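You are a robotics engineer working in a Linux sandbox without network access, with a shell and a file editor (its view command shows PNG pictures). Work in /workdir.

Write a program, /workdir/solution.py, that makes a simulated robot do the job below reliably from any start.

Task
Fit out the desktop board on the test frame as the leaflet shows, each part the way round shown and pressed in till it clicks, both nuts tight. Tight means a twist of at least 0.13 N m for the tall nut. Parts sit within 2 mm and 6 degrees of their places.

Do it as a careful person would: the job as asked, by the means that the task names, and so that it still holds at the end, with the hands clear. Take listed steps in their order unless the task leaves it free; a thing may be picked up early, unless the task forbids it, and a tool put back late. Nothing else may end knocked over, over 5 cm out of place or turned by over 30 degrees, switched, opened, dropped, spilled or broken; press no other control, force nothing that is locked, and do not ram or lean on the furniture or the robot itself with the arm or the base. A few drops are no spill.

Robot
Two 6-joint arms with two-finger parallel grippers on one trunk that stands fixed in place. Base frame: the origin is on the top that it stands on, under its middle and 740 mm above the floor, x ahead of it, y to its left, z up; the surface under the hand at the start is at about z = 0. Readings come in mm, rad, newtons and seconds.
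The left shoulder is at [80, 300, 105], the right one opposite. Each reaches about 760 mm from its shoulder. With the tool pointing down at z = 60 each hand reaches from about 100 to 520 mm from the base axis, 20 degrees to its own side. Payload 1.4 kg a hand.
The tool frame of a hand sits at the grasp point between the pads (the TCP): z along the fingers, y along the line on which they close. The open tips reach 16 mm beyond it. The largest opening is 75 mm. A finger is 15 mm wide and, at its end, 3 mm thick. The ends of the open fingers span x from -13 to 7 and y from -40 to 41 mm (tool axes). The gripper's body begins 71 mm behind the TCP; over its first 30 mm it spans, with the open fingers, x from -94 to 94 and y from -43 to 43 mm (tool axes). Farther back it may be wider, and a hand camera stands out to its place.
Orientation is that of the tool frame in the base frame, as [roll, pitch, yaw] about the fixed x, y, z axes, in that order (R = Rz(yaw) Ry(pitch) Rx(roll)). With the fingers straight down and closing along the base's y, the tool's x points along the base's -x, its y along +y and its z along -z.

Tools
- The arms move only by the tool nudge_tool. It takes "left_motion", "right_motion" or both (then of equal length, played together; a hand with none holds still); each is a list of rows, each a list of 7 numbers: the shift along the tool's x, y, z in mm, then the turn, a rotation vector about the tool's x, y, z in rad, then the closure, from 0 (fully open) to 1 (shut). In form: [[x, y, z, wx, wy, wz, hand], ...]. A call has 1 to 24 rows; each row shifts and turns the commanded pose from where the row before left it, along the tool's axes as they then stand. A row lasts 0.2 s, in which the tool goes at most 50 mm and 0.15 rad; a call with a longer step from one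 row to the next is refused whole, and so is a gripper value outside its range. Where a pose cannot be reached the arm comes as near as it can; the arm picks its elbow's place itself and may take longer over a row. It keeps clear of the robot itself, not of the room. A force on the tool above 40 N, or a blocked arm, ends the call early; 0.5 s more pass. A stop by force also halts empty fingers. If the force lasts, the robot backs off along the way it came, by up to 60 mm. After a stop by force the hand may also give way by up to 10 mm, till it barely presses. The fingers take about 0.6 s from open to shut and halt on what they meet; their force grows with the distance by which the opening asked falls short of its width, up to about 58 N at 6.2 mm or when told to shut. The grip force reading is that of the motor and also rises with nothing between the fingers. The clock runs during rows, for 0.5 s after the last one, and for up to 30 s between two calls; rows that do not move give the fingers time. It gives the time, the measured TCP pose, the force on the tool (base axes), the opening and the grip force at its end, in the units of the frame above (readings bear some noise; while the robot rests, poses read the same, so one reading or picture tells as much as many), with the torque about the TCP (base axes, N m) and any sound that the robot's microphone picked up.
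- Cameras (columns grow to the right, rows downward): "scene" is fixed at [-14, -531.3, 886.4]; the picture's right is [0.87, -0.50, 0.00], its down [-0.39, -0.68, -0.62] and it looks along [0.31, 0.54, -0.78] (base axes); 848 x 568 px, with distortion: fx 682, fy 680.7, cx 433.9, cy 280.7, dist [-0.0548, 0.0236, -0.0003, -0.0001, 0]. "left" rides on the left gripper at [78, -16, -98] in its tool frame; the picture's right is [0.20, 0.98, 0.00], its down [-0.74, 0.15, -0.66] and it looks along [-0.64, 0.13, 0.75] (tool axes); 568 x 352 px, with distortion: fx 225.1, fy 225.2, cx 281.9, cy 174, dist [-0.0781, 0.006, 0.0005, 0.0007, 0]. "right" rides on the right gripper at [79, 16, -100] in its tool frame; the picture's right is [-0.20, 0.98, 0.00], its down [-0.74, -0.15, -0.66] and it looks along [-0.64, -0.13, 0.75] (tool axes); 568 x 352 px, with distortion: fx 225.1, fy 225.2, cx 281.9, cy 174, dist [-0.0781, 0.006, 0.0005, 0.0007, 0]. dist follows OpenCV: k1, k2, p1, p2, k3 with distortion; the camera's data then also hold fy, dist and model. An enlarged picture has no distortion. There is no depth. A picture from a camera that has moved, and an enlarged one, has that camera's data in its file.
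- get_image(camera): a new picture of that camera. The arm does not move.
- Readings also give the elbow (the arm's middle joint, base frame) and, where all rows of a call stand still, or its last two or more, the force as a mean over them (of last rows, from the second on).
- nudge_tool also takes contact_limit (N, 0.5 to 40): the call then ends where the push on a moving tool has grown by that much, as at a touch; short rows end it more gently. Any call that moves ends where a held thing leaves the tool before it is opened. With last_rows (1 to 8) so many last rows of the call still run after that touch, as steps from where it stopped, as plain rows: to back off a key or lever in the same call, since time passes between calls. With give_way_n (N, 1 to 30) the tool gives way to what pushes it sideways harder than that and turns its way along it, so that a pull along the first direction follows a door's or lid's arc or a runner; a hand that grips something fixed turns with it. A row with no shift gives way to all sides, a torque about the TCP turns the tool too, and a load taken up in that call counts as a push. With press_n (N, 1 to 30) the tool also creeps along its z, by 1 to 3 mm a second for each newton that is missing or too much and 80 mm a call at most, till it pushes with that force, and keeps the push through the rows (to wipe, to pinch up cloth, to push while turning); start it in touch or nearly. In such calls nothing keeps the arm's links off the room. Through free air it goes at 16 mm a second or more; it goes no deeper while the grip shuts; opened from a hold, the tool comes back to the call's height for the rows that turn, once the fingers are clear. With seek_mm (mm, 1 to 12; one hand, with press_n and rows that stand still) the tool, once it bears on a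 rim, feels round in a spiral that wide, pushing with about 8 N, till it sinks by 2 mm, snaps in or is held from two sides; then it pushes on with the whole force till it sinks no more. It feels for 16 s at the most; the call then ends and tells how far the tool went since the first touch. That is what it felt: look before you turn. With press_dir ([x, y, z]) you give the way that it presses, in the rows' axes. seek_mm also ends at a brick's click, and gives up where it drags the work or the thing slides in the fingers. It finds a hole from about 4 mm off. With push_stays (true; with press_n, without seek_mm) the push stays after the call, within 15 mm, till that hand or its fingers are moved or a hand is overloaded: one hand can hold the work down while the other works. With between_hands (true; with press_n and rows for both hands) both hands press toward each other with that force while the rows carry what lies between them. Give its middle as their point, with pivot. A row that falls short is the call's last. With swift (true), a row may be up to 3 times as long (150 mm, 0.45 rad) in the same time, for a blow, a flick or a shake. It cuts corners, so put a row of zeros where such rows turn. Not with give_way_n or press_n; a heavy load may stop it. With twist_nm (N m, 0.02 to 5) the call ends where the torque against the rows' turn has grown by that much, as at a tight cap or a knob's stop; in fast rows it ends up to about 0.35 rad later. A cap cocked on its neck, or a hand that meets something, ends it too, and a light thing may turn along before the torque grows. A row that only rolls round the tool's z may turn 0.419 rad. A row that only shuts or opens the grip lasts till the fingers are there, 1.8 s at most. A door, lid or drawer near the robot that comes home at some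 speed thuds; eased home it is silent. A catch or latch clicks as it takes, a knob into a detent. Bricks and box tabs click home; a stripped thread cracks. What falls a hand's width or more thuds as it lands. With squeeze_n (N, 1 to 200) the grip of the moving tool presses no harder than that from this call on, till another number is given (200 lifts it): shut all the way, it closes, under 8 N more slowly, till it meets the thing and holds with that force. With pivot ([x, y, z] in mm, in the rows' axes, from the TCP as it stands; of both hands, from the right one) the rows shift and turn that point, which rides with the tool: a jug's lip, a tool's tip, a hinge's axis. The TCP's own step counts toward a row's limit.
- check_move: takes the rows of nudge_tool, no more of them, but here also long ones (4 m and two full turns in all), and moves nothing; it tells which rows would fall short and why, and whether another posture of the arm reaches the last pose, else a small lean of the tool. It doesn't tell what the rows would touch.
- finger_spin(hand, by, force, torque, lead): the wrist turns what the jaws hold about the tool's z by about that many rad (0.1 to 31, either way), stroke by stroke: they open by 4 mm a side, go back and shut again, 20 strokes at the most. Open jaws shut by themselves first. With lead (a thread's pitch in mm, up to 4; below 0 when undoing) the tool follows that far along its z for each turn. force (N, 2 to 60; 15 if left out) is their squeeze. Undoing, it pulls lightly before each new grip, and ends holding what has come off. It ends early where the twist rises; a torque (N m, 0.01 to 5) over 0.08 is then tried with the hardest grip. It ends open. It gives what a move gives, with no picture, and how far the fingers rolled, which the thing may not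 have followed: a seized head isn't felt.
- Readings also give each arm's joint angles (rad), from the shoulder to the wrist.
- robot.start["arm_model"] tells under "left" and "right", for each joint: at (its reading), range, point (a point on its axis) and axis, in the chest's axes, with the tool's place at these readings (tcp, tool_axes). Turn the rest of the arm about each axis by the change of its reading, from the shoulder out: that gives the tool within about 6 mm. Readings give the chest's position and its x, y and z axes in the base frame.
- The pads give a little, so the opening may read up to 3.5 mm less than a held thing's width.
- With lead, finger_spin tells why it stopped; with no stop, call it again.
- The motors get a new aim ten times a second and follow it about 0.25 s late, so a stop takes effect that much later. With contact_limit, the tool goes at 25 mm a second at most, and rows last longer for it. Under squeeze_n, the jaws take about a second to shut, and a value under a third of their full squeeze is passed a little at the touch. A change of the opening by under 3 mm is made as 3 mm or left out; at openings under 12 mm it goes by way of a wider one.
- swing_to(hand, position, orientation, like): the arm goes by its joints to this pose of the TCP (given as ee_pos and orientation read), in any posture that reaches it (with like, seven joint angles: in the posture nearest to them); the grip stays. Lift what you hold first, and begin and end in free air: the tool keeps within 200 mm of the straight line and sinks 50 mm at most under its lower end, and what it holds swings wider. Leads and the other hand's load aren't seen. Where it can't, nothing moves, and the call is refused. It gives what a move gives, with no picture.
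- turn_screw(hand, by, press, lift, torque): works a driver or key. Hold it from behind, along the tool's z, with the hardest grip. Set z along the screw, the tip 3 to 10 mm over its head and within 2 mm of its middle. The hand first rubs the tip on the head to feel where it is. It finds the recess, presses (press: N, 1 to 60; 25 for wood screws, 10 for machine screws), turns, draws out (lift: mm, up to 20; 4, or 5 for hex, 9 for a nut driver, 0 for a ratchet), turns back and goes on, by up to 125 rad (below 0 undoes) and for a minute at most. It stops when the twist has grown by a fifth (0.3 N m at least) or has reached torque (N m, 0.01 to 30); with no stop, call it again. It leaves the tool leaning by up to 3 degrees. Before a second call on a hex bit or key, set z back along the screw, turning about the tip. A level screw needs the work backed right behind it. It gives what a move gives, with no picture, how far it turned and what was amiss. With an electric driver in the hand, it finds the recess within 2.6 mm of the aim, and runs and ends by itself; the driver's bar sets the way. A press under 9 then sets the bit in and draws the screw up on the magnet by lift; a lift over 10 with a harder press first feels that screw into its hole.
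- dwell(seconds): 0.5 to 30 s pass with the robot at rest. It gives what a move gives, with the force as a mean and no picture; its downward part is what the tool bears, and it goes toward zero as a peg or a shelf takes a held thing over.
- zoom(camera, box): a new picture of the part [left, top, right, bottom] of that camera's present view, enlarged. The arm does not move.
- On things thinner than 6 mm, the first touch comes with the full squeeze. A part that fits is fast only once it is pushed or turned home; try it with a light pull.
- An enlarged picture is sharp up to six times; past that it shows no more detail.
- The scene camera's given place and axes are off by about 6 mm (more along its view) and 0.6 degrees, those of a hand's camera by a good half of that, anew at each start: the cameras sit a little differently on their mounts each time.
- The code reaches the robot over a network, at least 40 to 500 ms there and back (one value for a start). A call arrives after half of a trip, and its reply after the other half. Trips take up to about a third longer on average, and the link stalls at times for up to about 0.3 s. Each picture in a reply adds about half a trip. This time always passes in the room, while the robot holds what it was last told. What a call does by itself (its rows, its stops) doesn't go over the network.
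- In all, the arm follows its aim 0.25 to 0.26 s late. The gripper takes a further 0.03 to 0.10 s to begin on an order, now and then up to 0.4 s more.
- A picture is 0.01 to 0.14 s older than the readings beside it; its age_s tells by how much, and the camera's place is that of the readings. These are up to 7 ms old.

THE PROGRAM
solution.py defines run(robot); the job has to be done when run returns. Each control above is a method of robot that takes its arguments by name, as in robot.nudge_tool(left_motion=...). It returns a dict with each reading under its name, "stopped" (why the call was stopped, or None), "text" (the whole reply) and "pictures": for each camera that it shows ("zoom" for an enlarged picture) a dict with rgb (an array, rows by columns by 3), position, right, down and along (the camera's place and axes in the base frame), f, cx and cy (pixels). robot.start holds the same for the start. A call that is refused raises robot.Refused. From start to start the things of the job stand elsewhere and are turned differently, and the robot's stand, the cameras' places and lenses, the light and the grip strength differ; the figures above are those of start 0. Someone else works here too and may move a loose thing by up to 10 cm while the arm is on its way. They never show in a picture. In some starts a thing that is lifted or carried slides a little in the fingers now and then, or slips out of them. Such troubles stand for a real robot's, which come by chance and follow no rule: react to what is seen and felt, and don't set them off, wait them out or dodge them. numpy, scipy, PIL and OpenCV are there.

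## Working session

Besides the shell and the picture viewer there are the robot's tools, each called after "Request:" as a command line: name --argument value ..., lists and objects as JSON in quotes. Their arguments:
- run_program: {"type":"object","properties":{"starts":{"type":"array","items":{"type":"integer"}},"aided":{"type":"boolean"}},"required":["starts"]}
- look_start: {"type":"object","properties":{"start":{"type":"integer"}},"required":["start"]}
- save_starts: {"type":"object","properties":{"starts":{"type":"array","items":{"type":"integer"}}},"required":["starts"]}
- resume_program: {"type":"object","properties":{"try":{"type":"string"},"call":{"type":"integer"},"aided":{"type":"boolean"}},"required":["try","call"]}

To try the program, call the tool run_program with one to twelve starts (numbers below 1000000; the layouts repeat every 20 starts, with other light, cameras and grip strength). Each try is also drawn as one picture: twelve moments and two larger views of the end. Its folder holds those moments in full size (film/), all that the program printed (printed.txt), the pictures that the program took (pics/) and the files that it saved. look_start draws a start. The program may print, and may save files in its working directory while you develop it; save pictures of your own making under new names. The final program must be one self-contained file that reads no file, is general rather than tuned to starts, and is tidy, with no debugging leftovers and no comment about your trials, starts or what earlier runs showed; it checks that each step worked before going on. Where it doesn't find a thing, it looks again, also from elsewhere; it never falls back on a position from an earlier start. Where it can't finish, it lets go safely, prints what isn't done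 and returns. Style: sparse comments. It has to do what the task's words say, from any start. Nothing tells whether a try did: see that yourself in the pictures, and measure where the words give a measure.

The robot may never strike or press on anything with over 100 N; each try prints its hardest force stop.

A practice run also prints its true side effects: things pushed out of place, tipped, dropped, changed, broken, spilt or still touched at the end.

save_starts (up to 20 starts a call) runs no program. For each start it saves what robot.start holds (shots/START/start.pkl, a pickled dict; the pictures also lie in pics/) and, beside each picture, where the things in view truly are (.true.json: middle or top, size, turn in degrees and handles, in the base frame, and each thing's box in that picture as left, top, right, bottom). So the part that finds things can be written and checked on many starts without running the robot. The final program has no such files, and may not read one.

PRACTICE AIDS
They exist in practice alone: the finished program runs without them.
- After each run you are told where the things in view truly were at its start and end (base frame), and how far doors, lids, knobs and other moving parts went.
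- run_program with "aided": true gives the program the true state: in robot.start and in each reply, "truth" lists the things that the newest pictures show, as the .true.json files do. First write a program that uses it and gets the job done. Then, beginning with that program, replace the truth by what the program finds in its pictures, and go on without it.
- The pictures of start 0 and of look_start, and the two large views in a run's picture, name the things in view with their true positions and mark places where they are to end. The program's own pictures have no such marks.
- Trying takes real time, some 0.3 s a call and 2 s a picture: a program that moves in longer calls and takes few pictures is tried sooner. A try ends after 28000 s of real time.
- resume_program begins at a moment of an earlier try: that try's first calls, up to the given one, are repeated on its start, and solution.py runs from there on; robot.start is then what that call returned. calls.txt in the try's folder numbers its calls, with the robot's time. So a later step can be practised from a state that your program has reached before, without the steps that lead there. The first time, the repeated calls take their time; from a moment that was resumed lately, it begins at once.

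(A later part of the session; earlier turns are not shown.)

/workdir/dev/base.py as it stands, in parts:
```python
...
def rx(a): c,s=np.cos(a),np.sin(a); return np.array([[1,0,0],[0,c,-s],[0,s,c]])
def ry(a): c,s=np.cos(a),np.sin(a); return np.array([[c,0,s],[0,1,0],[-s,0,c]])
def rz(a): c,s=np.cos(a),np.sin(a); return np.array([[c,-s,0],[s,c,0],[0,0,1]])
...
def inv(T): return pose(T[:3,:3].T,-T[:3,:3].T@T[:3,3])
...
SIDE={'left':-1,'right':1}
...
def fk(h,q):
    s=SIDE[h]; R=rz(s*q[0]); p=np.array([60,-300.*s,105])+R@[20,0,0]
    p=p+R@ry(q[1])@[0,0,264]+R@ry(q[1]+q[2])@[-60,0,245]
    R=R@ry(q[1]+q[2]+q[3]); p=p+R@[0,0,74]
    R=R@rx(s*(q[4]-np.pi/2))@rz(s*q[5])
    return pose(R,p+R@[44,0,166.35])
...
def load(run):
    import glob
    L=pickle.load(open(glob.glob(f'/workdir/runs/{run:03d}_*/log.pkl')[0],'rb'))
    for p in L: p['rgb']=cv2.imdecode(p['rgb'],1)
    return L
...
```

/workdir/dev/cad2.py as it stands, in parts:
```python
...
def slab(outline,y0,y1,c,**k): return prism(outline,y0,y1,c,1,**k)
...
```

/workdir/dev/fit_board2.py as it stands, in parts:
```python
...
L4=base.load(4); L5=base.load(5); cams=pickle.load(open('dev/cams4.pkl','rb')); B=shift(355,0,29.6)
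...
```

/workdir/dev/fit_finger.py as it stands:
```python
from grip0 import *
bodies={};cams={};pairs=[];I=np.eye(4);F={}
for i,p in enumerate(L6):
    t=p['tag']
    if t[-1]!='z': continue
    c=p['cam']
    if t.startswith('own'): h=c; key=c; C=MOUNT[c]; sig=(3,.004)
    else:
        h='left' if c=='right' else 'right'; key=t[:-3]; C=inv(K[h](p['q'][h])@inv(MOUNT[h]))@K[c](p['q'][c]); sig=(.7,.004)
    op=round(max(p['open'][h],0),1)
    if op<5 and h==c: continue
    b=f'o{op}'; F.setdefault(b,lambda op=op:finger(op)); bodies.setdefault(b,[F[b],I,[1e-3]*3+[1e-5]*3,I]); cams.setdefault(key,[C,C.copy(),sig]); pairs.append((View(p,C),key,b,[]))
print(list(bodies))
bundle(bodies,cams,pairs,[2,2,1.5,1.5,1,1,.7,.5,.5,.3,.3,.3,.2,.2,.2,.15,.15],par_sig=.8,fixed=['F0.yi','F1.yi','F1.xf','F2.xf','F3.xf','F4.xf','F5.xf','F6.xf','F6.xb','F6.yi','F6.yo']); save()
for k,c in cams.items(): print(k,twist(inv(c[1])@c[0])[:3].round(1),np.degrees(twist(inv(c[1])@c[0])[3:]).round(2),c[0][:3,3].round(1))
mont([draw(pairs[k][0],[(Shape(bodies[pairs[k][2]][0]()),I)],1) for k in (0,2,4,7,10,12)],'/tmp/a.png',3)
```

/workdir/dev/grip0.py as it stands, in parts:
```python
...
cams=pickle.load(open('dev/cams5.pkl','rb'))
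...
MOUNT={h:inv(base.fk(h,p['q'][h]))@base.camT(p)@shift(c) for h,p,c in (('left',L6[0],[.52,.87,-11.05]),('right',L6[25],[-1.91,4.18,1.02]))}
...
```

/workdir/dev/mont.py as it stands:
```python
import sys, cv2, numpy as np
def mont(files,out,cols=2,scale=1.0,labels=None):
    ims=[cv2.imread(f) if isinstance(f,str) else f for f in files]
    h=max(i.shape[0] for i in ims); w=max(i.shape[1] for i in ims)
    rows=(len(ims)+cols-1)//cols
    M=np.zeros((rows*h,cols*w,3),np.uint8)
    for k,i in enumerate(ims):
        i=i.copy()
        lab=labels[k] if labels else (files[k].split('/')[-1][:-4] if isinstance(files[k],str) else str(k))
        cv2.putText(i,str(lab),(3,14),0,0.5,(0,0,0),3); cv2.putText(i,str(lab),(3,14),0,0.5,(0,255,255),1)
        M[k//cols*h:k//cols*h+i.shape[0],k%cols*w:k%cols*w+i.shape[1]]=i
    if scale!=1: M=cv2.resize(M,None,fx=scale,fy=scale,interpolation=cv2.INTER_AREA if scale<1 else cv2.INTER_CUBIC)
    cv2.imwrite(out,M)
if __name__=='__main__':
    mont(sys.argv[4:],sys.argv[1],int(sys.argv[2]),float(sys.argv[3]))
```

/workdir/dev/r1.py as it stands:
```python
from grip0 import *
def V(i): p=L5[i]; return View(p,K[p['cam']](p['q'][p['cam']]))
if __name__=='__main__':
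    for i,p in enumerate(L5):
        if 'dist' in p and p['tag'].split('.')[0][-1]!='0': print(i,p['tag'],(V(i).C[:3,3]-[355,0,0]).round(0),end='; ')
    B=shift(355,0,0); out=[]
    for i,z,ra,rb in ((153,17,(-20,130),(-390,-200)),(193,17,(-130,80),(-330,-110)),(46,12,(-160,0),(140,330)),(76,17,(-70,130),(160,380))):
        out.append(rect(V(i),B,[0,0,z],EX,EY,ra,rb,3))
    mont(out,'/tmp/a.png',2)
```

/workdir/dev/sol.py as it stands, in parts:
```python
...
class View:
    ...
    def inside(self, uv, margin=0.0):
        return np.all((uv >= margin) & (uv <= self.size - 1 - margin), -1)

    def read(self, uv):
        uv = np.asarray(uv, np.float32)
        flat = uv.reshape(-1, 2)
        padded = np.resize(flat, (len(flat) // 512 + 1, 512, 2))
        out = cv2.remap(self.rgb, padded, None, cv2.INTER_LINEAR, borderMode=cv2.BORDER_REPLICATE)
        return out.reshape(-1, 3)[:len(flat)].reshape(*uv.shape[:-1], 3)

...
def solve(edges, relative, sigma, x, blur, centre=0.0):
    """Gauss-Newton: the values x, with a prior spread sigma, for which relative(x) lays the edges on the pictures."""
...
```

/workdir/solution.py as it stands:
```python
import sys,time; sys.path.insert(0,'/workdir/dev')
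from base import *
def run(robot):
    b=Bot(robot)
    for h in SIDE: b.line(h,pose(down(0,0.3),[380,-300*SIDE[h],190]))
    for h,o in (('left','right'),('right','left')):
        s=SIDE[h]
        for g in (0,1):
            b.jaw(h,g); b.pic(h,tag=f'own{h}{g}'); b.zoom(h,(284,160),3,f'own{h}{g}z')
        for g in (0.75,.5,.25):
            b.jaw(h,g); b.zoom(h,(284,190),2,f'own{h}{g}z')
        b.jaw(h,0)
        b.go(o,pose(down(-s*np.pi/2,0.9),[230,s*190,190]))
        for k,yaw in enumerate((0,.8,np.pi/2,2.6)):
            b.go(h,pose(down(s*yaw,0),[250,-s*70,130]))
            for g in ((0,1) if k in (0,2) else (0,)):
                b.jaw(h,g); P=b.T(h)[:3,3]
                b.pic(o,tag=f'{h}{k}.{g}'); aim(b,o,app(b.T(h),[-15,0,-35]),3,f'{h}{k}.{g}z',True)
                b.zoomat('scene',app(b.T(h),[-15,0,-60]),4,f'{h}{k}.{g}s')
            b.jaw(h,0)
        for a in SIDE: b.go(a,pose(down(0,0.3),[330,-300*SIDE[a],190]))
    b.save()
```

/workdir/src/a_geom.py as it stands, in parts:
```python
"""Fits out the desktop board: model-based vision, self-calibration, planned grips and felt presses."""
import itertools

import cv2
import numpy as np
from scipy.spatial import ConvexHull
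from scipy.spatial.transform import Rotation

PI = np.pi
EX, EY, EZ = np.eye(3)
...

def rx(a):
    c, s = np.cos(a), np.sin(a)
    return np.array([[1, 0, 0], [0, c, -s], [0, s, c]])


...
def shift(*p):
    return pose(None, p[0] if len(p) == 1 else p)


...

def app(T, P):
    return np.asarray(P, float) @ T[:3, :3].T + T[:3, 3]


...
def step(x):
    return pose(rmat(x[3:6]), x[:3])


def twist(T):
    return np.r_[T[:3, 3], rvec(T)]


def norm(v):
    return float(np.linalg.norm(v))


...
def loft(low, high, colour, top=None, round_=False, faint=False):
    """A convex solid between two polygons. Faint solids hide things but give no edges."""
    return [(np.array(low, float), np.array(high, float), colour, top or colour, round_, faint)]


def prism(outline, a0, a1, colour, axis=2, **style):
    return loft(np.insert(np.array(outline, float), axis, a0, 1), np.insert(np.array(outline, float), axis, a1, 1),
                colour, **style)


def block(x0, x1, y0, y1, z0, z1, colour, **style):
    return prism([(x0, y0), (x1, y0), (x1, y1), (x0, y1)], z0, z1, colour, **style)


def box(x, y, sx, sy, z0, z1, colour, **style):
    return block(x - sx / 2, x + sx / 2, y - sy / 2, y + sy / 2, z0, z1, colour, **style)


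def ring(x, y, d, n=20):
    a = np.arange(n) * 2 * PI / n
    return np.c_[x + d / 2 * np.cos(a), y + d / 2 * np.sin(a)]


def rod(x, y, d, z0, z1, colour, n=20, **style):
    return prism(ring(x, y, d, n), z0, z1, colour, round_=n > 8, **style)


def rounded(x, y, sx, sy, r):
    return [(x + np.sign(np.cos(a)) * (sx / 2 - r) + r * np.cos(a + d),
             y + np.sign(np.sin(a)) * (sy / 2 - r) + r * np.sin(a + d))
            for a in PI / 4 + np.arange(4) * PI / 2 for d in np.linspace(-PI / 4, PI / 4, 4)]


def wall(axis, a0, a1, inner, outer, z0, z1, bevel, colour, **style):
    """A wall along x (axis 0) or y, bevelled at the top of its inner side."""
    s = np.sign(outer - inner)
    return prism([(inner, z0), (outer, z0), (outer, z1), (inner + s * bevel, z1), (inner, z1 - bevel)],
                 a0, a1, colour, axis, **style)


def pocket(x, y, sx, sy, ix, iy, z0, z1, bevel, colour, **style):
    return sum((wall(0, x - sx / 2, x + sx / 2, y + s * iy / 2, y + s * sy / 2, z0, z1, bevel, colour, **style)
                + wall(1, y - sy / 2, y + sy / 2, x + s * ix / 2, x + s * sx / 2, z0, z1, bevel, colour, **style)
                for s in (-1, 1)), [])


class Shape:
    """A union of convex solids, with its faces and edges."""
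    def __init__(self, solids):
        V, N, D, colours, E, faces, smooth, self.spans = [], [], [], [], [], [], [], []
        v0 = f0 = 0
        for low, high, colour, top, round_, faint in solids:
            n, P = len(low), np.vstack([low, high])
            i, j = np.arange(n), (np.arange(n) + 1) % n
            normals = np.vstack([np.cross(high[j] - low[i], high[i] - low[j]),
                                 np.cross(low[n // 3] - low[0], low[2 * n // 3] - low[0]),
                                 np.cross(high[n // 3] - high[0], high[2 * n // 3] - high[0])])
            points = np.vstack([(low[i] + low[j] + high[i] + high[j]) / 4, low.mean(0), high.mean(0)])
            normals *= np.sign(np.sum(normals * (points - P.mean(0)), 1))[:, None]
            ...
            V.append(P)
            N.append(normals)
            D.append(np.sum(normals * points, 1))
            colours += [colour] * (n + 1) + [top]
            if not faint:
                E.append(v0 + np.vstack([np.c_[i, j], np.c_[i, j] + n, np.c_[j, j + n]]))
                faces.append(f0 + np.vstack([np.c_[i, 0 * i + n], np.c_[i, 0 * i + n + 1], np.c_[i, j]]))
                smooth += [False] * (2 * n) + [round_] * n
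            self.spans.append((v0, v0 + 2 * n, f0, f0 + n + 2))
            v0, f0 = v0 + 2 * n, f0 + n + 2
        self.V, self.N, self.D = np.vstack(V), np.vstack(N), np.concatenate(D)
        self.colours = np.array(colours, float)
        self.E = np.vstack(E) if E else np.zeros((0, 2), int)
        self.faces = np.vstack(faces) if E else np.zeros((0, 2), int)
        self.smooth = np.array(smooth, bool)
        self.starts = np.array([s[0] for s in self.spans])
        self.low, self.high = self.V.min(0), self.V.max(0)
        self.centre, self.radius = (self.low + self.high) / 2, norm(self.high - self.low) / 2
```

View /tmp/a.png

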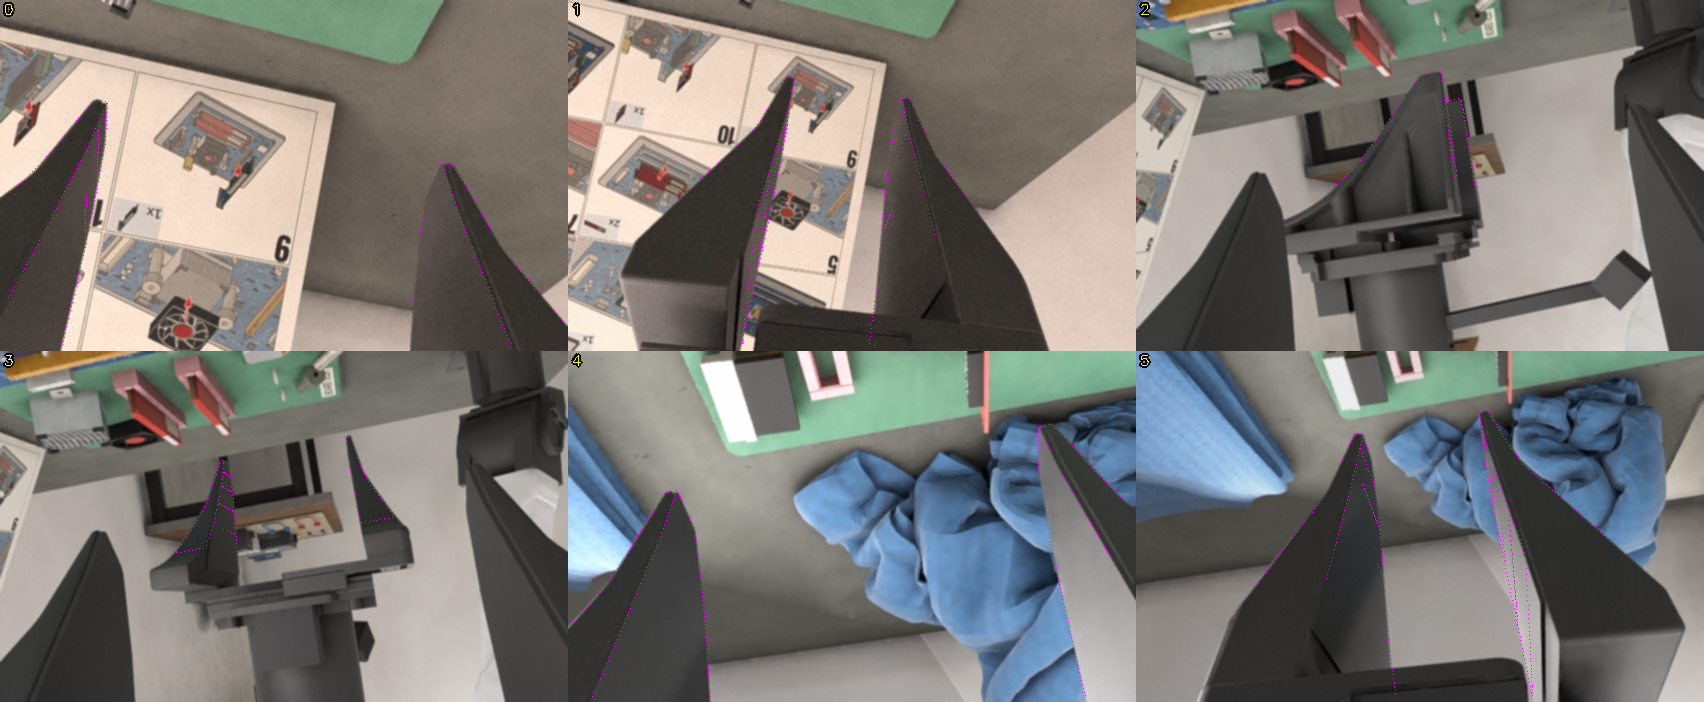

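```bash
cd /workdir; cat > dev/k1.py <<'E'
from grip0 import *
from scipy.optimize import least_squares
MT={'left':MOUNT['left']@step(np.r_[0,-.8,.4,np.radians([.07,-.23,-.49])]),'right':MOUNT['right']@step(np.r_[-1,-1.9,1,np.radians([-.08,.48,.01])])}
def frames(h,q):
    s=base.SIDE[h]; R=rz(s*q[0]); p0=np.array([60,-300.*s,105]); p1=p0+R@[20,0,0]; p2=p1+R@ry(q[1])@[0,0,264]; p3=p2+R@ry(q[1]+q[2])@[-60,0,245]
    y=R[:,1]; R=R@ry(q[1]+q[2]+q[3]); p4=p3+R@[0,0,74]; R2=R@rx(s*(q[4]-PI/2))@rz(s*q[5])
    return np.array([p0,p1,p2,p3,p4,p4]),np.array([s*EZ,y,y,y,s*R[:,0],s*R2[:,2]]),p4+R2@[8,0,65]
def torque(h,q):
    p,a,g=frames(h,q); M=[(1,1.3,(p[1]+p[2])/2),(2,.9,(p[2]+p[3])/2),(3,.5,(p[3]+p[4])/2),(5,1.,g)]
    return np.array([sum(np.cross(c-p[i],-EZ*m*9.81e-3)@a[i] for k,m,c in M if k>=i) for i in range(6)])
D={}
for h in base.SIDE:
    it=[]
    for k,c in cams.items():
        L=L4 if k[0]==4 else L5; i=k[1] if k[0]==4 else [j for j,p in enumerate(L5) if p['tag']==k[1]][0]
        if L[i]['cam']!=h: continue
        q=L[i]['q'][h]; j=i
        while j>0 and np.abs(L[j]['q'][h]-q).max()<.01: j-=1
        it.append((q,c[0],torque(h,q),np.sign(q-L[j]['q'][h])*(abs(q-L[j]['q'][h])>.01)))
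    D[h]=it; print(len(it),np.array([i[2] for i in it]).mean(0),np.array([i[2] for i in it]).std(0))
def run(sag,lash,bs,geo=0):
    def f(x):
        r=[]
        for n,h in enumerate(base.SIDE):
            y=x[18*n:18*n+18]
            for q,C,t,d in D[h]:
                T=base.fk(h,q+y[:6]*.03+sag*x[36:42]*t*.005+lash*x[42:48]*d*.003)
                r.append(twist(inv(step(x[48:54]*[8,8,1,.002,.002,.01])@C)@step(y[12:]*bs*[3,3,3,.005,.005,.005])@T@shift(geo*x[54:57]*3)@MT[h]@step(y[6:12]*[.5,.5,.5,.004,.004,.004]))/[.4,.4,.4,.002,.002,.002])
        return np.r_[np.concatenate(r),x]
    r=least_squares(f,np.zeros(57),loss='soft_l1'); x=r.x
    print('sag',sag,'lash',lash,'base',bs,'cost %.0f'%r.cost,'rms',np.sqrt((r.fun[:-57].reshape(-1,6)**2).mean(0))*[.4,.4,.4,.115,.115,.115])
    for n in (0,1): print('   off',np.degrees(x[18*n:][:6]*.03),'m',x[18*n+6:][:6],'b',x[18*n+12:][:6]*bs)
    print('   sag deg/Nm',np.degrees(x[36:42]*.005*sag),'lash',np.degrees(x[42:48]*.003*lash),'board',x[48:54]*[8,8,1,.115,.115,.57],x[54:57]*3*geo)
run(0,0,1); run(1,0,1); run(1,1,1); run(1,1,.01); run(1,1,.01,1)
E
python3 dev/k1.py | tail -n +3
```

```text
16 [ 0.    7.04  5.16  0.37  0.07 -0.01] [0.   1.31 0.21 0.23 0.21 0.02]
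17 [ 0.    6.29  5.27  0.49  0.02 -0.  ] [0.   1.72 0.28 0.3  0.22 0.02]
sag 0 lash 0 base 1 cost 100 rms [0.4  0.46 0.52 0.12 0.18 0.09]
   off [-0.13  0.33  0.5   1.38 -0.23  3.09] m [-0.32  0.66 -1.82 -0.43  0.03  0.32] b [ 0.36  1.36 -0.81  2.14 -1.56 -0.08]
   off [ 0.11 -0.3   0.11  1.18 -0.33  0.13] m [ 0.5   2.38 -2.2  -0.33 -0.1  -0.79] b [-0.11 -1.02 -1.14 -1.8   0.35 -0.12]
   sag deg/Nm [-0. -0. -0. -0.  0.  0.] lash [ 0. -0. -0. -0. -0.  0.] board [-6.1  -2.03  0.52 -0.    0.02  0.24] [0. 0. 0.]
sag 1 lash 0 base 1 cost 83 rms [0.36 0.47 0.43 0.1  0.14 0.09]
   off [-0.19  0.52 -0.94  1.62 -0.28  3.08] m [-0.32 -0.31 -0.74 -0.45 -0.02  0.33] b [ 0.41  0.85 -0.58  0.47 -3.22 -0.1 ]
   off [ 0.12 -0.14 -1.43  1.44 -0.32  0.11] m [ 0.48  0.94 -0.75 -0.32 -0.12 -0.79] b [-0.13 -0.65 -0.82 -0.22 -0.94 -0.11]
   sag deg/Nm [-0.    0.05  0.25  0.17  0.97  0.04] lash [ 0. -0. -0. -0.  0. -0.] board [-7.18 -2.18  0.41 -0.01  0.1   0.26] [0. 0. 0.]
sag 1 lash 1 base 1 cost 76 rms [0.35 0.44 0.36 0.1  0.13 0.08]
   off [-0.23  0.37 -1.61  1.67 -0.31  3.08] m [-0.31 -0.41 -0.66 -0.38 -0.01  0.34] b [ 0.41  0.86 -0.61  0.4  -3.41 -0.1 ]
   off [ 0.11 -0.27 -2.11  1.5  -0.33  0.11] m [ 0.49  0.91 -0.56 -0.41 -0.11 -0.79] b [-0.14 -0.67 -0.81 -0.15 -1.05 -0.11]
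   sag deg/Nm [0.   0.09 0.36 0.14 0.83 0.03] lash [-0.02 -0.06  0.    0.   -0.08 -0.03] board [-7.01 -2.18  0.42 -0.01  0.1   0.26] [0. 0. 0.]
sag 1 lash 1 base 0.01 cost 95 rms [0.46 0.48 0.38 0.13 0.14 0.11]
   off [-0.48 -0.39 -0.54  1.8  -0.11  2.75] m [-0.48  0.43 -1.7  -0.37 -0.25  0.26] b [ 0.  0. -0. -0. -0.  0.]
   off [ 0.02 -0.26 -1.15  1.48 -0.39  0.06] m [ 0.44  1.47 -1.03 -0.39 -0.11 -0.71] b [-0. -0. -0.  0.  0. -0.]
   sag deg/Nm [0.   0.09 0.22 0.22 0.93 0.02] lash [-0.02 -0.06 -0.01  0.   -0.08 -0.01] board [-7.66 -1.37  3.08 -0.11  0.67  0.27] [0. 0. 0.]
sag 1 lash 1 base 0.01 cost 92 rms [0.44 0.45 0.41 0.13 0.14 0.1 ]
   off [-0.43 -0.35 -0.13  1.81 -0.12  2.77] m [-0.3  -0.51 -0.36 -0.39 -0.14  0.2 ] b [ 0.  0. -0. -0. -0.  0.]
   off [ 0.05 -0.24 -0.73  1.49 -0.4   0.11] m [ 0.55  0.4   0.19 -0.39 -0.08 -0.79] b [-0. -0. -0.  0.  0. -0.]
   sag deg/Nm [-0.    0.08  0.15  0.26  0.9  -0.01] lash [-0.02 -0.06 -0.02 -0.   -0.08 -0.01] board [-8.05 -1.48  3.7  -0.11  0.7   0.27] [-0.03 -0.14 -1.26]
```

```bash
cd /workdir
python3 - <<'E'
import json,glob,numpy as np
for s in range(20):
    T={}
    for f in glob.glob(f'shots/{s}/pics/*.true.json'):
        d=json.load(open(f)); d=d if isinstance(d,list) else d.get('things')
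        for t in d: T[(t['name'],tuple(t['centre']))]=t
    T=list(T.values())
    c=[t for t in T if 'processor' in t['name']]; 
    if not c: print(s,'no cpu'); continue
    B=np.array(c[0]['centre'])+[95,-175,0]; B[2]=0
    o=f'{s} B{B[0]:.0f},{B[1]:.0f} '
    for t in T:
        p=np.array(t['centre']); n=t['name']
        if 'leaflet' in n: o+=f"LF({p[0]-B[0]:.0f},{p[1]-B[1]:.0f},d{t['size'][1]:.0f},{t['yaw']:.0f}) "
        if 'rumpled' in n and 'corners' in t: o+=f"RS({min(c[0] for c in t['corners'])-B[0]:.0f},{p[1]-B[1]:.0f}) "
        for k,a in (('nut','N'),('graphics','G'),('power','P'),('beeper','Z')):
            if k in n: o+=f"{a}({p[0]-B[0]:.0f},{p[1]-B[1]:.0f},{p[2]:.0f} t{t['tilt']} r{np.hypot(p[0]-60,abs(p[1])-300):.0f}) "
    print(o)
E
```

```text
0 B355,0 N(-121,278,15 t85 r175) N(-149,213,14 t105 r170) G(-57,-214,18 t90 r253) P(84,-353,14 t90 r383) Z(32,-282,14 t90 r327) RS(147,-207) LF(270,147,d193,-89) 
1 B355,-100 N(-135,411,7 t85 r160) N(-167,319,7 t85 r151) G(-146,59,16 t90 r299) P(-165,-259,11 t89 r143) Z(-38,-193,14 t90 r257) RS(147,-207) LF(270,240,d193,-87) 
2 B355,-100 N(-126,380,13 t103 r170) N(-156,305,12 t100 r168) G(-103,-186,16 t90 r193) P(-153,-347,13 t69 r204) Z(97,-282,14 t90 r400) RS(147,-207) LF(276,171,d193,-91) 
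3 B355,100 N(-43,401,7 t85 r322) N(-163,144,7 t85 r143) G(-134,-197,15 t90 r259) P(-150,-300,14 t90 r176) Z(-158,-25,10 t113 r263) LF(259,196,d193,-90) 
4 no cpu
5 B355,50 N(-53,359,15 t85 r265) N(-151,173,13 t102 r163) G(-138,-115,16 t90 r283) P(-63,-158,14 t90 r301) Z(-164,-26,6 t90 r306) LF(272,146,d193,-87) RS(147,-207) 
6 B355,-100 N(-132,56,15 t85 r303) N(-123,377,14 t106 r174) G(-61,-196,15 t91 r234) P(-138,-315,14 t90 r195) Z(-132,-391,6 t90 r251) RS(147,-207) LF(277,171,d193,-92) 
7 B355,-50 N(-131,355,15 t85 r164) N(28,364,15 t85 r323) G(24,-348,17 t81 r334) P(-130,-159,14 t90 r188) Z(48,-156,14 t90 r356) RS(147,-207) LF(266,136,d193,-91) 
8 B355,-100 N(-136,82,15 t85 r324) N(-54,397,7 t85 r241) G(-97,-204,18 t85 r198) P(-156,-245,13 t88 r146) Z(-169,-8,12 t180 r230) RS(147,-207) LF(265,144,d193,-88) 
9 B355,-100 N(-1,389,12 t70 r294) N(-153,250,12 t70 r207) G(-120,-225,15 t90 r177) P(16,-286,14 t90 r323) Z(118,-346,14 t90 r438) RS(147,-207) LF(246,149,d193,-90) 
10 B355,0 N(-168,194,7 t85 r165) N(-143,47,13 t90 r295) G(-115,-200,16 t90 r206) P(-26,-279,14 t90 r270) Z(-124,-299,14 t90 r171) RS(147,-207) LF(262,194,d193,-87) 
11 B355,-100 N(-153,46,12 t70 r284) N(-118,399,7 t85 r177) G(58,-230,19 t76 r354) P(-149,-345,14 t90 r206) Z(-20,-291,14 t90 r290) RS(147,-207) LF(268,129,d193,-87) 
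12 B355,-50 N(-145,23,15 t85 r311) N(-124,357,15 t85 r171) G(-159,-294,15 t99 r143) Z(-161,-5,10 t109 r279) RS(147,-207) LF(254,136,d193,-91) 
13 B355,-100 N(-135,342,15 t85 r170) N(10,390,11 t98 r305) G(-147,-277,16 t90 r167) P(-74,-194,14 t90 r221) Z(-16,-352,14 t90 r318) RS(147,-207) LF(263,143,d193,-92) 
14 B355,-100 N(-109,288,15 t85 r217) N(98,377,14 t78 r394) G(-151,-89,16 t81 r182) P(-125,-292,14 t90 r193) Z(-175,51,6 t90 r278) RS(147,-207) LF(271,184,d193,-90) 
15 B355,0 N(-118,286,15 t85 r178) N(-72,405,7 t85 r246) G(-147,-310,15 t88 r148) P(73,-377,14 t90 r376) Z(-84,-144,14 t90 r262) RS(147,-207) LF(272,117,d193,-92) 
16 B305,-50 N(-155,375,12 t70 r93) G(-86,-171,14 t90 r178) P(16,-285,14 t90 r263) Z(-161,29,6 t90 r291) RS(147,-207) LF(270,243,d193,-87) 
17 B305,-50 N(-140,304,15 t85 r115) N(53,370,15 t82 r299) G(-45,-275,18 t99 r202) P(43,-360,14 t90 r308) Z(-130,-157,14 t90 r148) RS(147,-207) LF(268,210,d193,-88) 
18 B355,0 N(-140,354,15 t81 r164) N(-138,40,15 t85 r304) G(-154,-307,15 t83 r141) P(-131,-172,14 t90 r208) Z(112,-186,14 t90 r423) RS(147,-207) LF(272,162,d193,-91) 
19 B355,0 N(-80,396,7 t85 r235) N(-25,386,12 t100 r283) G(-77,-173,20 t74 r252) P(98,-301,27 t0 r393) RS(147,-207) LF(281,221,d193,-90) 
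```

```bash
cd /workdir; python3 - <<'E'
s=open('src/a_geom.py').read()
s=s.replace('''import itertools

import cv2
import numpy as np
from scipy.spatial import ConvexHull
''','''import itertools
from functools import lru_cache

import cv2
import numpy as np
from scipy.optimize import least_squares
''')
a=s.index('def rx(a):'); b=s.index('def app(T, P):')
s=s[:a]+'''def spin(axis, a):
    """The turns by angles a about a main axis."""
    a, (i, j) = np.asarray(a, float), ((1, 2), (2, 0), (0, 1))[axis]
    R = np.zeros(a.shape + (3, 3))
    R[..., axis, axis] = 1
    R[..., i, i] = R[..., j, j] = np.cos(a)
    R[..., j, i] = np.sin(a)
    R[..., i, j] = -R[..., j, i]
    return R


def rx(a):
    return spin(0, a)


def ry(a):
    return spin(1, a)


def rz(a):
    return spin(2, a)


def pose(R, p=(0, 0, 0)):
    T = np.zeros(np.broadcast_shapes(np.shape(R)[:-2], np.shape(p)[:-1]) + (4, 4))
    T[..., :3, :3], T[..., :3, 3], T[..., 3, 3] = R, p, 1
    return T


def shift(*p):
    return pose(np.eye(3), p[0] if len(p) == 1 else p)


def inv(T):
    R = np.swapaxes(T[..., :3, :3], -1, -2)
    return pose(R, -(R @ T[..., :3, 3:])[..., 0])


'''+s[b:]
s=s.replace('''def pocket(x, y, sx, sy, ix, iy, z0, z1, bevel, colour, **style):''','''def slab(outline, y0, y1, colour, **style):
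    return prism(outline, y0, y1, colour, 1, **style)


def pocket(x, y, sx, sy, ix, iy, z0, z1, bevel, colour, **style):''')
s=s.replace('''        V, N, D, colours, E, faces, smooth, self.spans = [], [], [], [], [], [], [], []
''','''        self.solids = solids
        V, N, D, colours, E, faces, smooth, spans = [], [], [], [], [], [], [], []
''').replace("self.spans.append(","spans.append(")
s=s.replace('''        self.starts = np.array([s[0] for s in self.spans])
''','''        self.spans = np.array(spans)
        self.starts = self.spans[:, 0]
        self.lows, self.highs = np.minimum.reduceat(self.V, self.starts), np.maximum.reduceat(self.V, self.starts)
''')
s=s.rstrip()+'''

    @lru_cache(maxsize=64)
    def cloud(self, spacing):
        """Points all over the surface."""
        points = []
        for low, high, *_ in self.solids:
            for i in range(len(low)):
                a, b, c, d = low[i], low[i - 1], high[i], high[i - 1]
                for p, q, r, s in (a, b, c, d), (a, b, *[low.mean(0)] * 2), (c, d, *[high.mean(0)] * 2):
                    u = np.linspace(0, 1, int(max(norm(q - p), norm(s - r)) / spacing) + 2)[:, None, None]
                    v = np.linspace(0, 1, int(max(norm(r - p), norm(s - q)) / spacing) + 2)[:, None]
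                    points.append(((p + u * (q - p)) * (1 - v) + (r + u * (s - r)) * v).reshape(-1, 3))
        points = np.vstack(points)
        points = points[np.argsort(-np.linalg.norm(points - self.centre, axis=1))]
        return points[np.unique(np.round(points / spacing), axis=0, return_index=True)[1]]

    def distance(self, P, reach):
        """How near points P come, up to reach; below zero if one lies inside."""
        P = P[np.all((P > self.low - reach) & (P < self.high + reach), 1)]
        if not len(P):
            return reach
        spans = self.spans[np.all((self.lows < P.max(0) + reach) & (self.highs > P.min(0) - reach), 1), 2:]
        if not len(spans):
            return reach
        counts = spans[:, 1] - spans[:, 0]
        firsts = np.cumsum(counts) - counts
        faces = np.arange(counts.sum()) + np.repeat(spans[:, 0] - firsts, counts)
        return min(reach, float(np.maximum.reduceat(P @ self.N[faces].T - self.D[faces], firsts, 1).min()))


def clearance(P, scene, reach):
    """How near points P come to a scene, a list of shapes with their poses."""
    low, high = P.min(0), P.max(0)
    for shape, T in scene:
        centre = app(T, shape.centre)
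        if norm(centre - np.clip(centre, low, high)) < shape.radius + reach:
            reach = min(reach, shape.distance((P - T[:3, 3]) @ T[:3, :3], max(reach, 0.0)))
    return reach
'''
open('src/a_geom.py','w').write(s)
E
cat > src/b_models.py <<'E'


# ---------------------------------------------------------------- models
# The world frame sits on the middle of the board's top, with the robot's axes. Millimetres throughout.

TABLE_Z, MAT_Z = -29.5, -21.5
BLUE, GREEN, MAT, PINK = (.27, .43, .66), (.33, .58, .36), (.45, .64, .51), (.9, .68, .72)
RED, ORANGE, YELLOW, GOLD = (.85, .28, .24), (.9, .6, .2), (.95, .75, .2), (.85, .75, .42)
WHITE, CREAM, STEEL, GREY = (.9, .88, .85), (.88, .85, .72), (.75, .73, .7), (.62, .62, .63)
SLATE, BROWN, DARK, BLACK = (.47, .46, .45), (.4, .3, .22), (.27, .27, .28), (.14, .14, .14)
CORNERS = list(itertools.product((-1, 1), repeat=2))
CPU_X, CPU_Y, STUD_Y = 8, -18, (-58, 22)
MAT_X, MAT_SIZE = -10, (280, 760)


def board_model():
    solids = prism(rounded(0, 0, 170, 202, 3), -1.6, 0, BLUE, round_=True)
    solids += prism(rounded(0, 0, 200, 236, 7.5), -18.2, -10.7, GREY, round_=True)
    solids += box(CPU_X, CPU_Y, 43.8, 43.8, 0, 4, DARK) + box(CPU_X, CPU_Y, 31, 31, 4, 4.05, GOLD)
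    for u, v in CORNERS:
        solids += wall(0, CPU_X + u * 10.1, CPU_X + u * 21.9, CPU_Y + v * 19, CPU_Y + v * 21.9, 4, 6.6, 1.2, DARK)
        solids += wall(1, CPU_Y + v * 10.1, CPU_Y + v * 21.9, CPU_X + u * 19, CPU_X + u * 21.9, 4, 6.6, 1.2, DARK)
        solids += rod(80 * u, 96 * v, 5.3, 0, 0.6, STEEL, 12)
    solids += prism([(-22, 12), (-12.8, 12), (-22, 2.8)], 0, 0.05, ORANGE) + box(30, -80.5, 10, 3, 0, 0.05, ORANGE)
    for y in STUD_Y:
        solids += rod(CPU_X, y, 7, 0, 9, STEEL, 12, faint=True) + rod(CPU_X, y, 4, 9, 18.7, STEEL, 12)
        solids += loft(np.insert(ring(CPU_X, y, 4, 12), 2, 18.7, 1), np.insert(ring(CPU_X, y, 2.2, 12), 2, 19.9, 1),
                       STEEL, round_=True)
    for x in -46, -71:
        solids += box(x, -24, 1.8, 133.4, 0, 1, DARK, faint=True)
        for s in -1, 1:
            solids += wall(1, -90.7, 42.7, x + s * 0.9, x + s * 3.5, 0, 7.45, 1.2, WHITE)
            solids += wall(0, x - 3.45, x + 3.45, s * 66.7 - 24, s * 72.85 - 24, 0, 17.1, 2.7, CREAM)
    for *size, height, colour in ((8, 66, 89.4, 7.2, 85, 1.95, 9.6, ORANGE), (38, 92, 29.5, 7.2, 24.5, 1.95, 9.6, WHITE),
                                  (68, 25, 8.55, 14.5, 4.6, 10.5, 9.1, CREAM), (30, -90, 56, 14, 51.3, 9.4, 11.05, WHITE),
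                                  (68, -38, 8.6, 16, 5.3, 12.7, 12.5, (.5, .55, .6))):
        solids += pocket(*size, 0, height, 1.2, colour) + box(*size[:2], *size[4:], 0, 2, DARK, faint=True)
    solids += box(-52, 84, 22, 22, 0, 4.45, WHITE)
    for y in range(-44, 7, 10):
        solids += box(44, y, 7.6, 7.6, 0, 5.5, SLATE)
    for x, y in (52, 44), (42, 44), (72, -6), (56, -68), (46, -68):
        solids += rod(x, y, 6.5, 0, 7.55, (.5, .58, .7), 12, top=WHITE)
    for x, y in (53.2, 16.9), (28.6, 41.6), (-69.8, 86.3), (70.7, 79.1):
        solids += box(x, y, 7.1, 7.1, 0, 0.8, DARK)
    return solids


def bench_model():
    """The mat with the test frame's foot and the holders."""
    solids = prism(rounded(MAT_X, 0, *MAT_SIZE, 8), TABLE_Z, MAT_Z, BROWN, top=MAT, round_=True)
    solids += box(0, 0, 208, 246, MAT_Z, -17.5, DARK, faint=True)
    for u, v in CORNERS:
        solids += box(91 * u, 123 * v, 33, 8, MAT_Z, -12, DARK, faint=True)
    for *size, top in ((15, 250, 19.4, 145.6, 8.2, 133.9, -8.4), (-35, 250, 19.4, 145.6, 8.2, 133.9, -8.4),
                       (60, -315, 63.5, 21.5, 51.4, 9.3, -13), (-70, -315, 17.3, 24.7, 5.3, 12.5, -12.5)):
        solids += pocket(*size, MAT_Z, top, 0.5, PINK)
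    for *size, top in ((20, -180, 96, 14, -14.5), (10, -187, 50, 7.5, -8.3), (60, -250, 37, 14, -14.5),
                       (-70, -245, 17, 22.5, -14.5), (-95, 175, 24, 24, -13.5)):
        solids += box(*size, MAT_Z, top, PINK, faint=True)
    for y in 250, 305:
        solids += rod(-95, y, 3.3, MAT_Z, -9.5, STEEL, 12)
    return solids + box(-137.2, 317, 14.1, 82, MAT_Z, MAT_Z + 0.05, CREAM, faint=True)


def room_model():
    """The table, and the space behind the mat where the leaflet stands."""
    return (block(-600, 600, -900, 900, TABLE_Z - 200, TABLE_Z, SLATE, faint=True),
            slab([(150, TABLE_Z), (600, TABLE_Z), (600, 250), (240, 250)], -900, 900, WHITE, faint=True))


def stand_model():
    """The robot's own fixed parts, in its base frame."""
    solids = rod(15, 0, 150, 0, 90, GREY, 8, faint=True) + rod(15, 0, 80, 90, 900, GREY, 8, faint=True)
    for y in -300, 300:
        solids += box(60, y, 76, 205, 0, 22, DARK, faint=True) + rod(60, y, 100, 22, 135, DARK, 8, faint=True)
    return solids


FINGER = ((16, 6, -4.6, 0, 2.6), (8, 6.5, -12.2, 0, 3.9), (-2, 6.5, -20.8, 0.1, 5.55), (-14, 6.5, -31.9, 0.95, 8.15),
          (-28, 6.5, -44.1, 1.7, 14.15), (-42, 6.5, -62.7, 2.85, 19.9), (-52, 6.5, -95, 3, 25), (-67, 6.5, -95, 3, 25))
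TIP = FINGER[0][0]


def finger_model(side, opening):
    cuts = [[(x, side * (opening / 2 + y), z) for x, y in ((front, inner), (back, inner), (back, outer), (front, outer))]
            for z, front, back, inner, outer in FINGER]
    return sum((loft(a, b, BLACK, faint=b[0][2] < -42) for a, b in zip(cuts, cuts[1:])), [])


def body_model(side):
    y = 16 * side
    return (block(-95, 14, -47, 47, -86, -59, BLACK, faint=True) + rod(-44, 0, 62, -145, -86, BLACK, 8, faint=True)
            + block(-97, -73, -22, 22, -112, -86, BLACK, faint=True)
            + block(-15, 75, min(y, 0) - 6, max(y, 0) + 6, -122, -108, BLACK, faint=True)
            + block(73, 105, y - 16, y + 16, -127, -91, BLACK, faint=True))


@lru_cache(maxsize=64)
def hand_model(side, opening, own=False):
    """A gripper in its tool frame; for its own camera, without the camera."""
    return Shape(finger_model(-1, opening) + finger_model(1, opening) + body_model(side)[:1 if own else None])


def finger_cloud():
    finger = Shape(finger_model(1, 0))
    return np.vstack([P[(P[:, 2] > z0) & (P[:, 2] <= z1)] for P, z0, z1 in (
        (finger.cloud(2.5), 4, 99), (finger.cloud(5), -25, 4), (finger.cloud(11), -99, -25))])


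BOARD, BENCH, STAND = Shape(board_model()), Shape(bench_model()), Shape(stand_model())
TABLE, BACKDROP = map(Shape, room_model())
FIXTURES = Shape(BOARD.solids + BENCH.solids)
FINGER_CLOUD, BODY_CLOUD = finger_cloud(), {side: Shape(body_model(side)).cloud(14) for side in (-1, 1)}
HERE = np.eye(4)


def hand_cloud(side, opening):
    finger = FINGER_CLOUD + opening / 2 * EY
    return np.vstack([finger, finger * [1, -1, 1], BODY_CLOUD[side]])


def ground(p):
    on_mat = (abs(p[0] - MAT_X) < MAT_SIZE[0] / 2) & (abs(p[1]) < MAT_SIZE[1] / 2)
    return np.where(on_mat, MAT_Z, TABLE_Z)
E
cat > src/d_arm.py <<'E'


# ---------------------------------------------------------------- arms

JOINT_LOW = np.array([-2.58, -1.535, 0.035, -1.535, 0.035, -2.059])
JOINT_HIGH = np.array([3.019, 2.059, 3.054, 1.535, 3.106, 2.059])
UPPER, FORE, BEND, WRIST, TCP = 264.0, np.hypot(60, 245), np.arctan2(60, 245), 74.0, np.array([44, 0, 166.35])
OPEN = 75.0
# Spreads of the arm's errors: joint offsets, base pose, camera mount, and the sag of four joints.
ERROR_SPREAD = np.r_[[0.025] * 5, 0.04, 20, 20, 3, 0.007, 0.007, 0.05, [0.5] * 3, [0.004] * 3, 8e-4, 15e-4, 5e-3, 5e-3]
SAG = np.array([17e-4, 35e-4, 12e-3, 15e-3])
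POSE_NOISE = np.repeat([0.4, 0.002], 3)


def chain(side, q):
    """Shoulder, elbow, the two wrist joints and the tool's pose, in the base frame."""
    R = rz(side * q[..., 0])
    shoulder = np.array([60, -300 * side, 105]) + 20 * R[..., 0]
    elbow = shoulder + UPPER * (R @ ry(q[..., 1]))[..., 2]
    wrist = elbow + FORE * (R @ ry(q[..., 1] + q[..., 2] - BEND))[..., 2]
    R = R @ ry(q[..., 1] + q[..., 2] + q[..., 3])
    flange = wrist + WRIST * R[..., 2]
    R = R @ rx(side * (q[..., 4] - PI / 2)) @ rz(side * q[..., 5])
    return shoulder, elbow, wrist, flange, pose(R, flange + R @ TCP)


def inverse(side, T):
    """The joint angles for tool poses in the base frame; NaN where they are too far."""
    R = T[..., :3, :3]
    w = T[..., :3, 3] - R @ TCP - [60, -300 * side, 105]
    yaw = np.arctan2(w[..., 1], w[..., 0])
    R = rz(-yaw) @ R
    pitch = np.arctan2(R[..., 0, 2], R[..., 2, 2]) % (2 * PI)
    R = ry(-pitch) @ R
    r, z = np.hypot(w[..., 0], w[..., 1]) - 20 - WRIST * np.sin(pitch), w[..., 2] - WRIST * np.cos(pitch)
    k = (r * r + z * z - UPPER ** 2 - FORE ** 2) / (2 * UPPER * FORE)
    bend = np.arccos(np.where(abs(k) < 1, k, np.nan))
    lift = np.arctan2(r, z) - np.arctan2(FORE * np.sin(bend), UPPER + FORE * np.cos(bend))
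    return np.stack([side * yaw, lift, bend + BEND, pitch - lift - bend - BEND,
                     PI / 2 + side * np.arctan2(-R[..., 1, 2], R[..., 2, 2]),
                     side * np.arctan2(-R[..., 0, 1], R[..., 0, 0])], -1)


def gravity(q):
    """The weight's rough torque on joints two to five, in N m."""
    pitch, lean = q[..., 1] + q[..., 2] + q[..., 3], q[..., 4] - PI / 2
    wrist = (0.9 + 0.64 * np.cos(lean)) * np.sin(pitch)
    elbow = wrist + 4.8 * np.sin(q[..., 1] + q[..., 2] - BEND)
    return np.stack([elbow + 7.9 * np.sin(q[..., 1]), elbow, wrist, 0.64 * np.sin(lean) * np.cos(pitch)], -1)


def strain(q):
    """How awkward postures are; infinite where they are out of range."""
    room = np.minimum(q - JOINT_LOW, JOINT_HIGH - q)
    room[..., 2] = np.minimum(room[..., 2], (q[..., 2] - BEND - 0.3) / 2)
    room[..., 4] -= 0.25
    cost = np.sum(np.maximum(0, 1 - room / 0.3) ** 2, -1)
    return np.where(np.all(room > 0.04, -1), cost, np.inf)


def camera_pose(picture):
    u, _, v = np.linalg.svd(np.column_stack([picture["right"], picture["down"], picture["along"]]))
    return pose(u @ v, picture["position"])


class Arm:
    """One arm: its readings, and what its camera has taught about their errors."""

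    def __init__(self, name, start):
        self.name, self.side = name, 1 if name == "right" else -1
        self.take(start)
        self.lens = start["pictures"][name]
        self.mount = inv(self.reading) @ camera_pose(self.lens)
        self.rough_base = shift(-330, 0, TABLE_Z)
        self.errors, self.sightings = np.zeros(len(ERROR_SPREAD)), []
        self.gain = np.ones(3, np.float32)
        self.closure = 0.0
        self.part = self.grip = self.other = None

    def take(self, reply):
        self.q = np.delete(np.array(reply[self.name + "_joint angles"], float), 2)
        self.reading = pose(Rotation.from_euler("xyz", reply[self.name + "_orientation"]).as_matrix(),
                            reply[self.name + "_ee_pos"])
        self.opening = max(float(reply[self.name + "_opening"]), 0.0)
        self.force = np.array(reply.get(self.name + "_mean force", reply[self.name + "_force"]), float)

    def droop(self, q):
        return self.errors[:6] + np.insert((SAG + self.errors[18:]) * gravity(q), [0, 4], 0, -1)

    @property
    def base(self):
        return self.rough_base @ step(self.errors[6:12])

    @property
    def eye(self):
        """The camera in the tool frame."""
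        return self.mount @ step(self.errors[12:18])

    @property
    def tool(self):
        return self.tool_at(self.q)

    def tool_at(self, q):
        return self.base @ chain(self.side, q + self.droop(q))[-1]

    def joints(self, T):
        """The readings at which the tool truly stands at T."""
        q = inverse(self.side, inv(self.base) @ T)
        return q - self.droop(q - self.droop(q))

    def balls(self, q):
        """Centres of balls that cover the links, from the elbow's side to the wrist."""
        shoulder, elbow, wrist, flange, _ = chain(self.side, q + self.droop(q))
        knee = elbow + rz(self.side * q[0]) @ ry(q[1] + q[2]) @ [-60, 0, 30]
        return app(self.base, np.vstack([np.linspace(shoulder, elbow, 7), np.linspace(knee, wrist, 7),
                                         (wrist + flange) / 2, flange]))

    def learn(self, C, covariance):
        """Refits the errors with one more measured camera pose."""
        self.sightings.append((self.q, C, np.linalg.inv(np.linalg.cholesky(covariance + np.diag(POSE_NOISE ** 2)))))
        Q, seen, white = map(np.array, zip(*self.sightings))

        def misfit(x):
            self.errors = x * ERROR_SPREAD
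            D = inv(seen) @ self.tool_at(Q) @ self.eye
            miss = np.c_[D[:, :3, 3], Rotation.from_matrix(D[:, :3, :3]).as_rotvec()]
            miss = (white @ miss[..., None])[..., 0]
            return np.r_[(miss / (1 + np.sum(miss ** 2, 1, keepdims=True) / 20) ** 0.25).ravel(), x]

        return misfit(least_squares(misfit, self.errors / ERROR_SPREAD, max_nfev=30).x)

    def doubt(self):
        """The covariance of the camera's present pose, in its own axes."""
        best, Q = self.errors, np.array([self.q] + [s[0] for s in self.sightings])
        back, slopes = inv(self.tool_at(Q) @ self.eye), []
        for change in np.diag(ERROR_SPREAD):
            self.errors = best + 1e-3 * change
            D = back @ self.tool_at(Q) @ self.eye
            slopes.append(np.c_[D[:, :3, 3], D[:, 2, 1], D[:, 0, 2], D[:, 1, 0]] / 1e-3)
        self.errors, J = best, np.stack(slopes, -1)
        H = np.eye(len(best)) + sum((s[2] @ j).T @ (s[2] @ j) for s, j in zip(self.sightings, J[1:]))
        return J[0] @ np.linalg.solve(H, J[0].T) + np.diag(POSE_NOISE ** 2)
E
python3 dev/build.py; cat dev/build.py; cat > /tmp/t.py <<'E'
import sys,time,pickle; sys.path.insert(0,'/workdir/dev')
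t=time.time()
from sol import *
print(time.time()-t)
import base
s=pickle.load(open('/workdir/shots/0/start.pkl','rb'))
for n in('left','right'):
    a=Arm(n,s); print(twist(inv(a.reading)@chain(a.side,a.q)[-1]))
    q=np.random.uniform(JOINT_LOW,JOINT_HIGH,(2000,6)); q[:,0]*=.5; q[:,1]=abs(q[:,1])*.5; q[:,2]=q[:,2]*.6+.5
    t=time.time(); r=a.joints(a.tool_at(q)); print(time.time()-t,np.nanpercentile(abs(r-q).max(1),[50,80]))
    print(abs(chain(a.side,q[0])[-1]-base.fk(n,q[0])).max())
print(len(FINGER_CLOUD),len(BODY_CLOUD[1]))
P=app(pose(ry(PI),(8,-18,25)),hand_cloud(1,40)); t=time.time()
for i in range(100): c=clearance(P,[(BOARD,HERE),(BENCH,HERE),(TABLE,HERE)],10)
print(c,(time.time()-t)/100)
print({k:(v if k!='rgb' else 0) for k,v in s['pictures']['left'].items()}); print(s.keys())
E
python3 /tmp/t.py
```

```text
import glob,sys
def source(upto='z'):
    return ''.join(open(f).read() for f in sorted(glob.glob('/workdir/src/[a-z]_*.py')) if f.split('/')[-1][0]<=upto)
if __name__=='__main__':
    s=source(); open('/workdir/dev/sol.py','w').write(s)
    if len(sys.argv)>1 and sys.argv[1]=='final': open('/workdir/solution.py','w').write(s)
0.4866631031036377
[ 0.08 -0.2  -0.18 -0.   -0.   -0.  ]
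0.0032439231872558594 [0. 0.]
5.684341886080802e-14
[0.05 0.09 0.09 0.   0.   0.  ]
0.0025527477264404297 [0. 0.]
2.842170943040401e-14
325 312
4.100000000000001 0.0002712702751159668
{'position': array([321. , 282.4, 219.9]), 'right': array([-0.21,  0.98, -0.01]), 'down': array([0.74, 0.16, 0.66]), 'along': array([ 0.65,  0.13, -0.75]), 'f': 225.1, 'cx': 281.9, 'cy': 174.0, 'fy': 225.2, 'dist': array([-0.08,  0.01,  0.  ,  0.  ,  0.  ]), 'model': 'radial', 'age_s': 0.02, 'rgb': 0}
dict_keys(['stopped', 'text', 't', 'left_ee_pos', 'left_orientation', 'left_force', 'left_ft_torque', 'left_opening', 'left_gripper_force', 'left_joint angles', 'left_elbow', 'right_ee_pos', 'right_orientation', 'right_force', 'right_ft_torque', 'right_opening', 'right_gripper_force', 'right_joint angles', 'right_elbow', 'chest position', 'chest axes', 'pictures', 'arm_model'])
```

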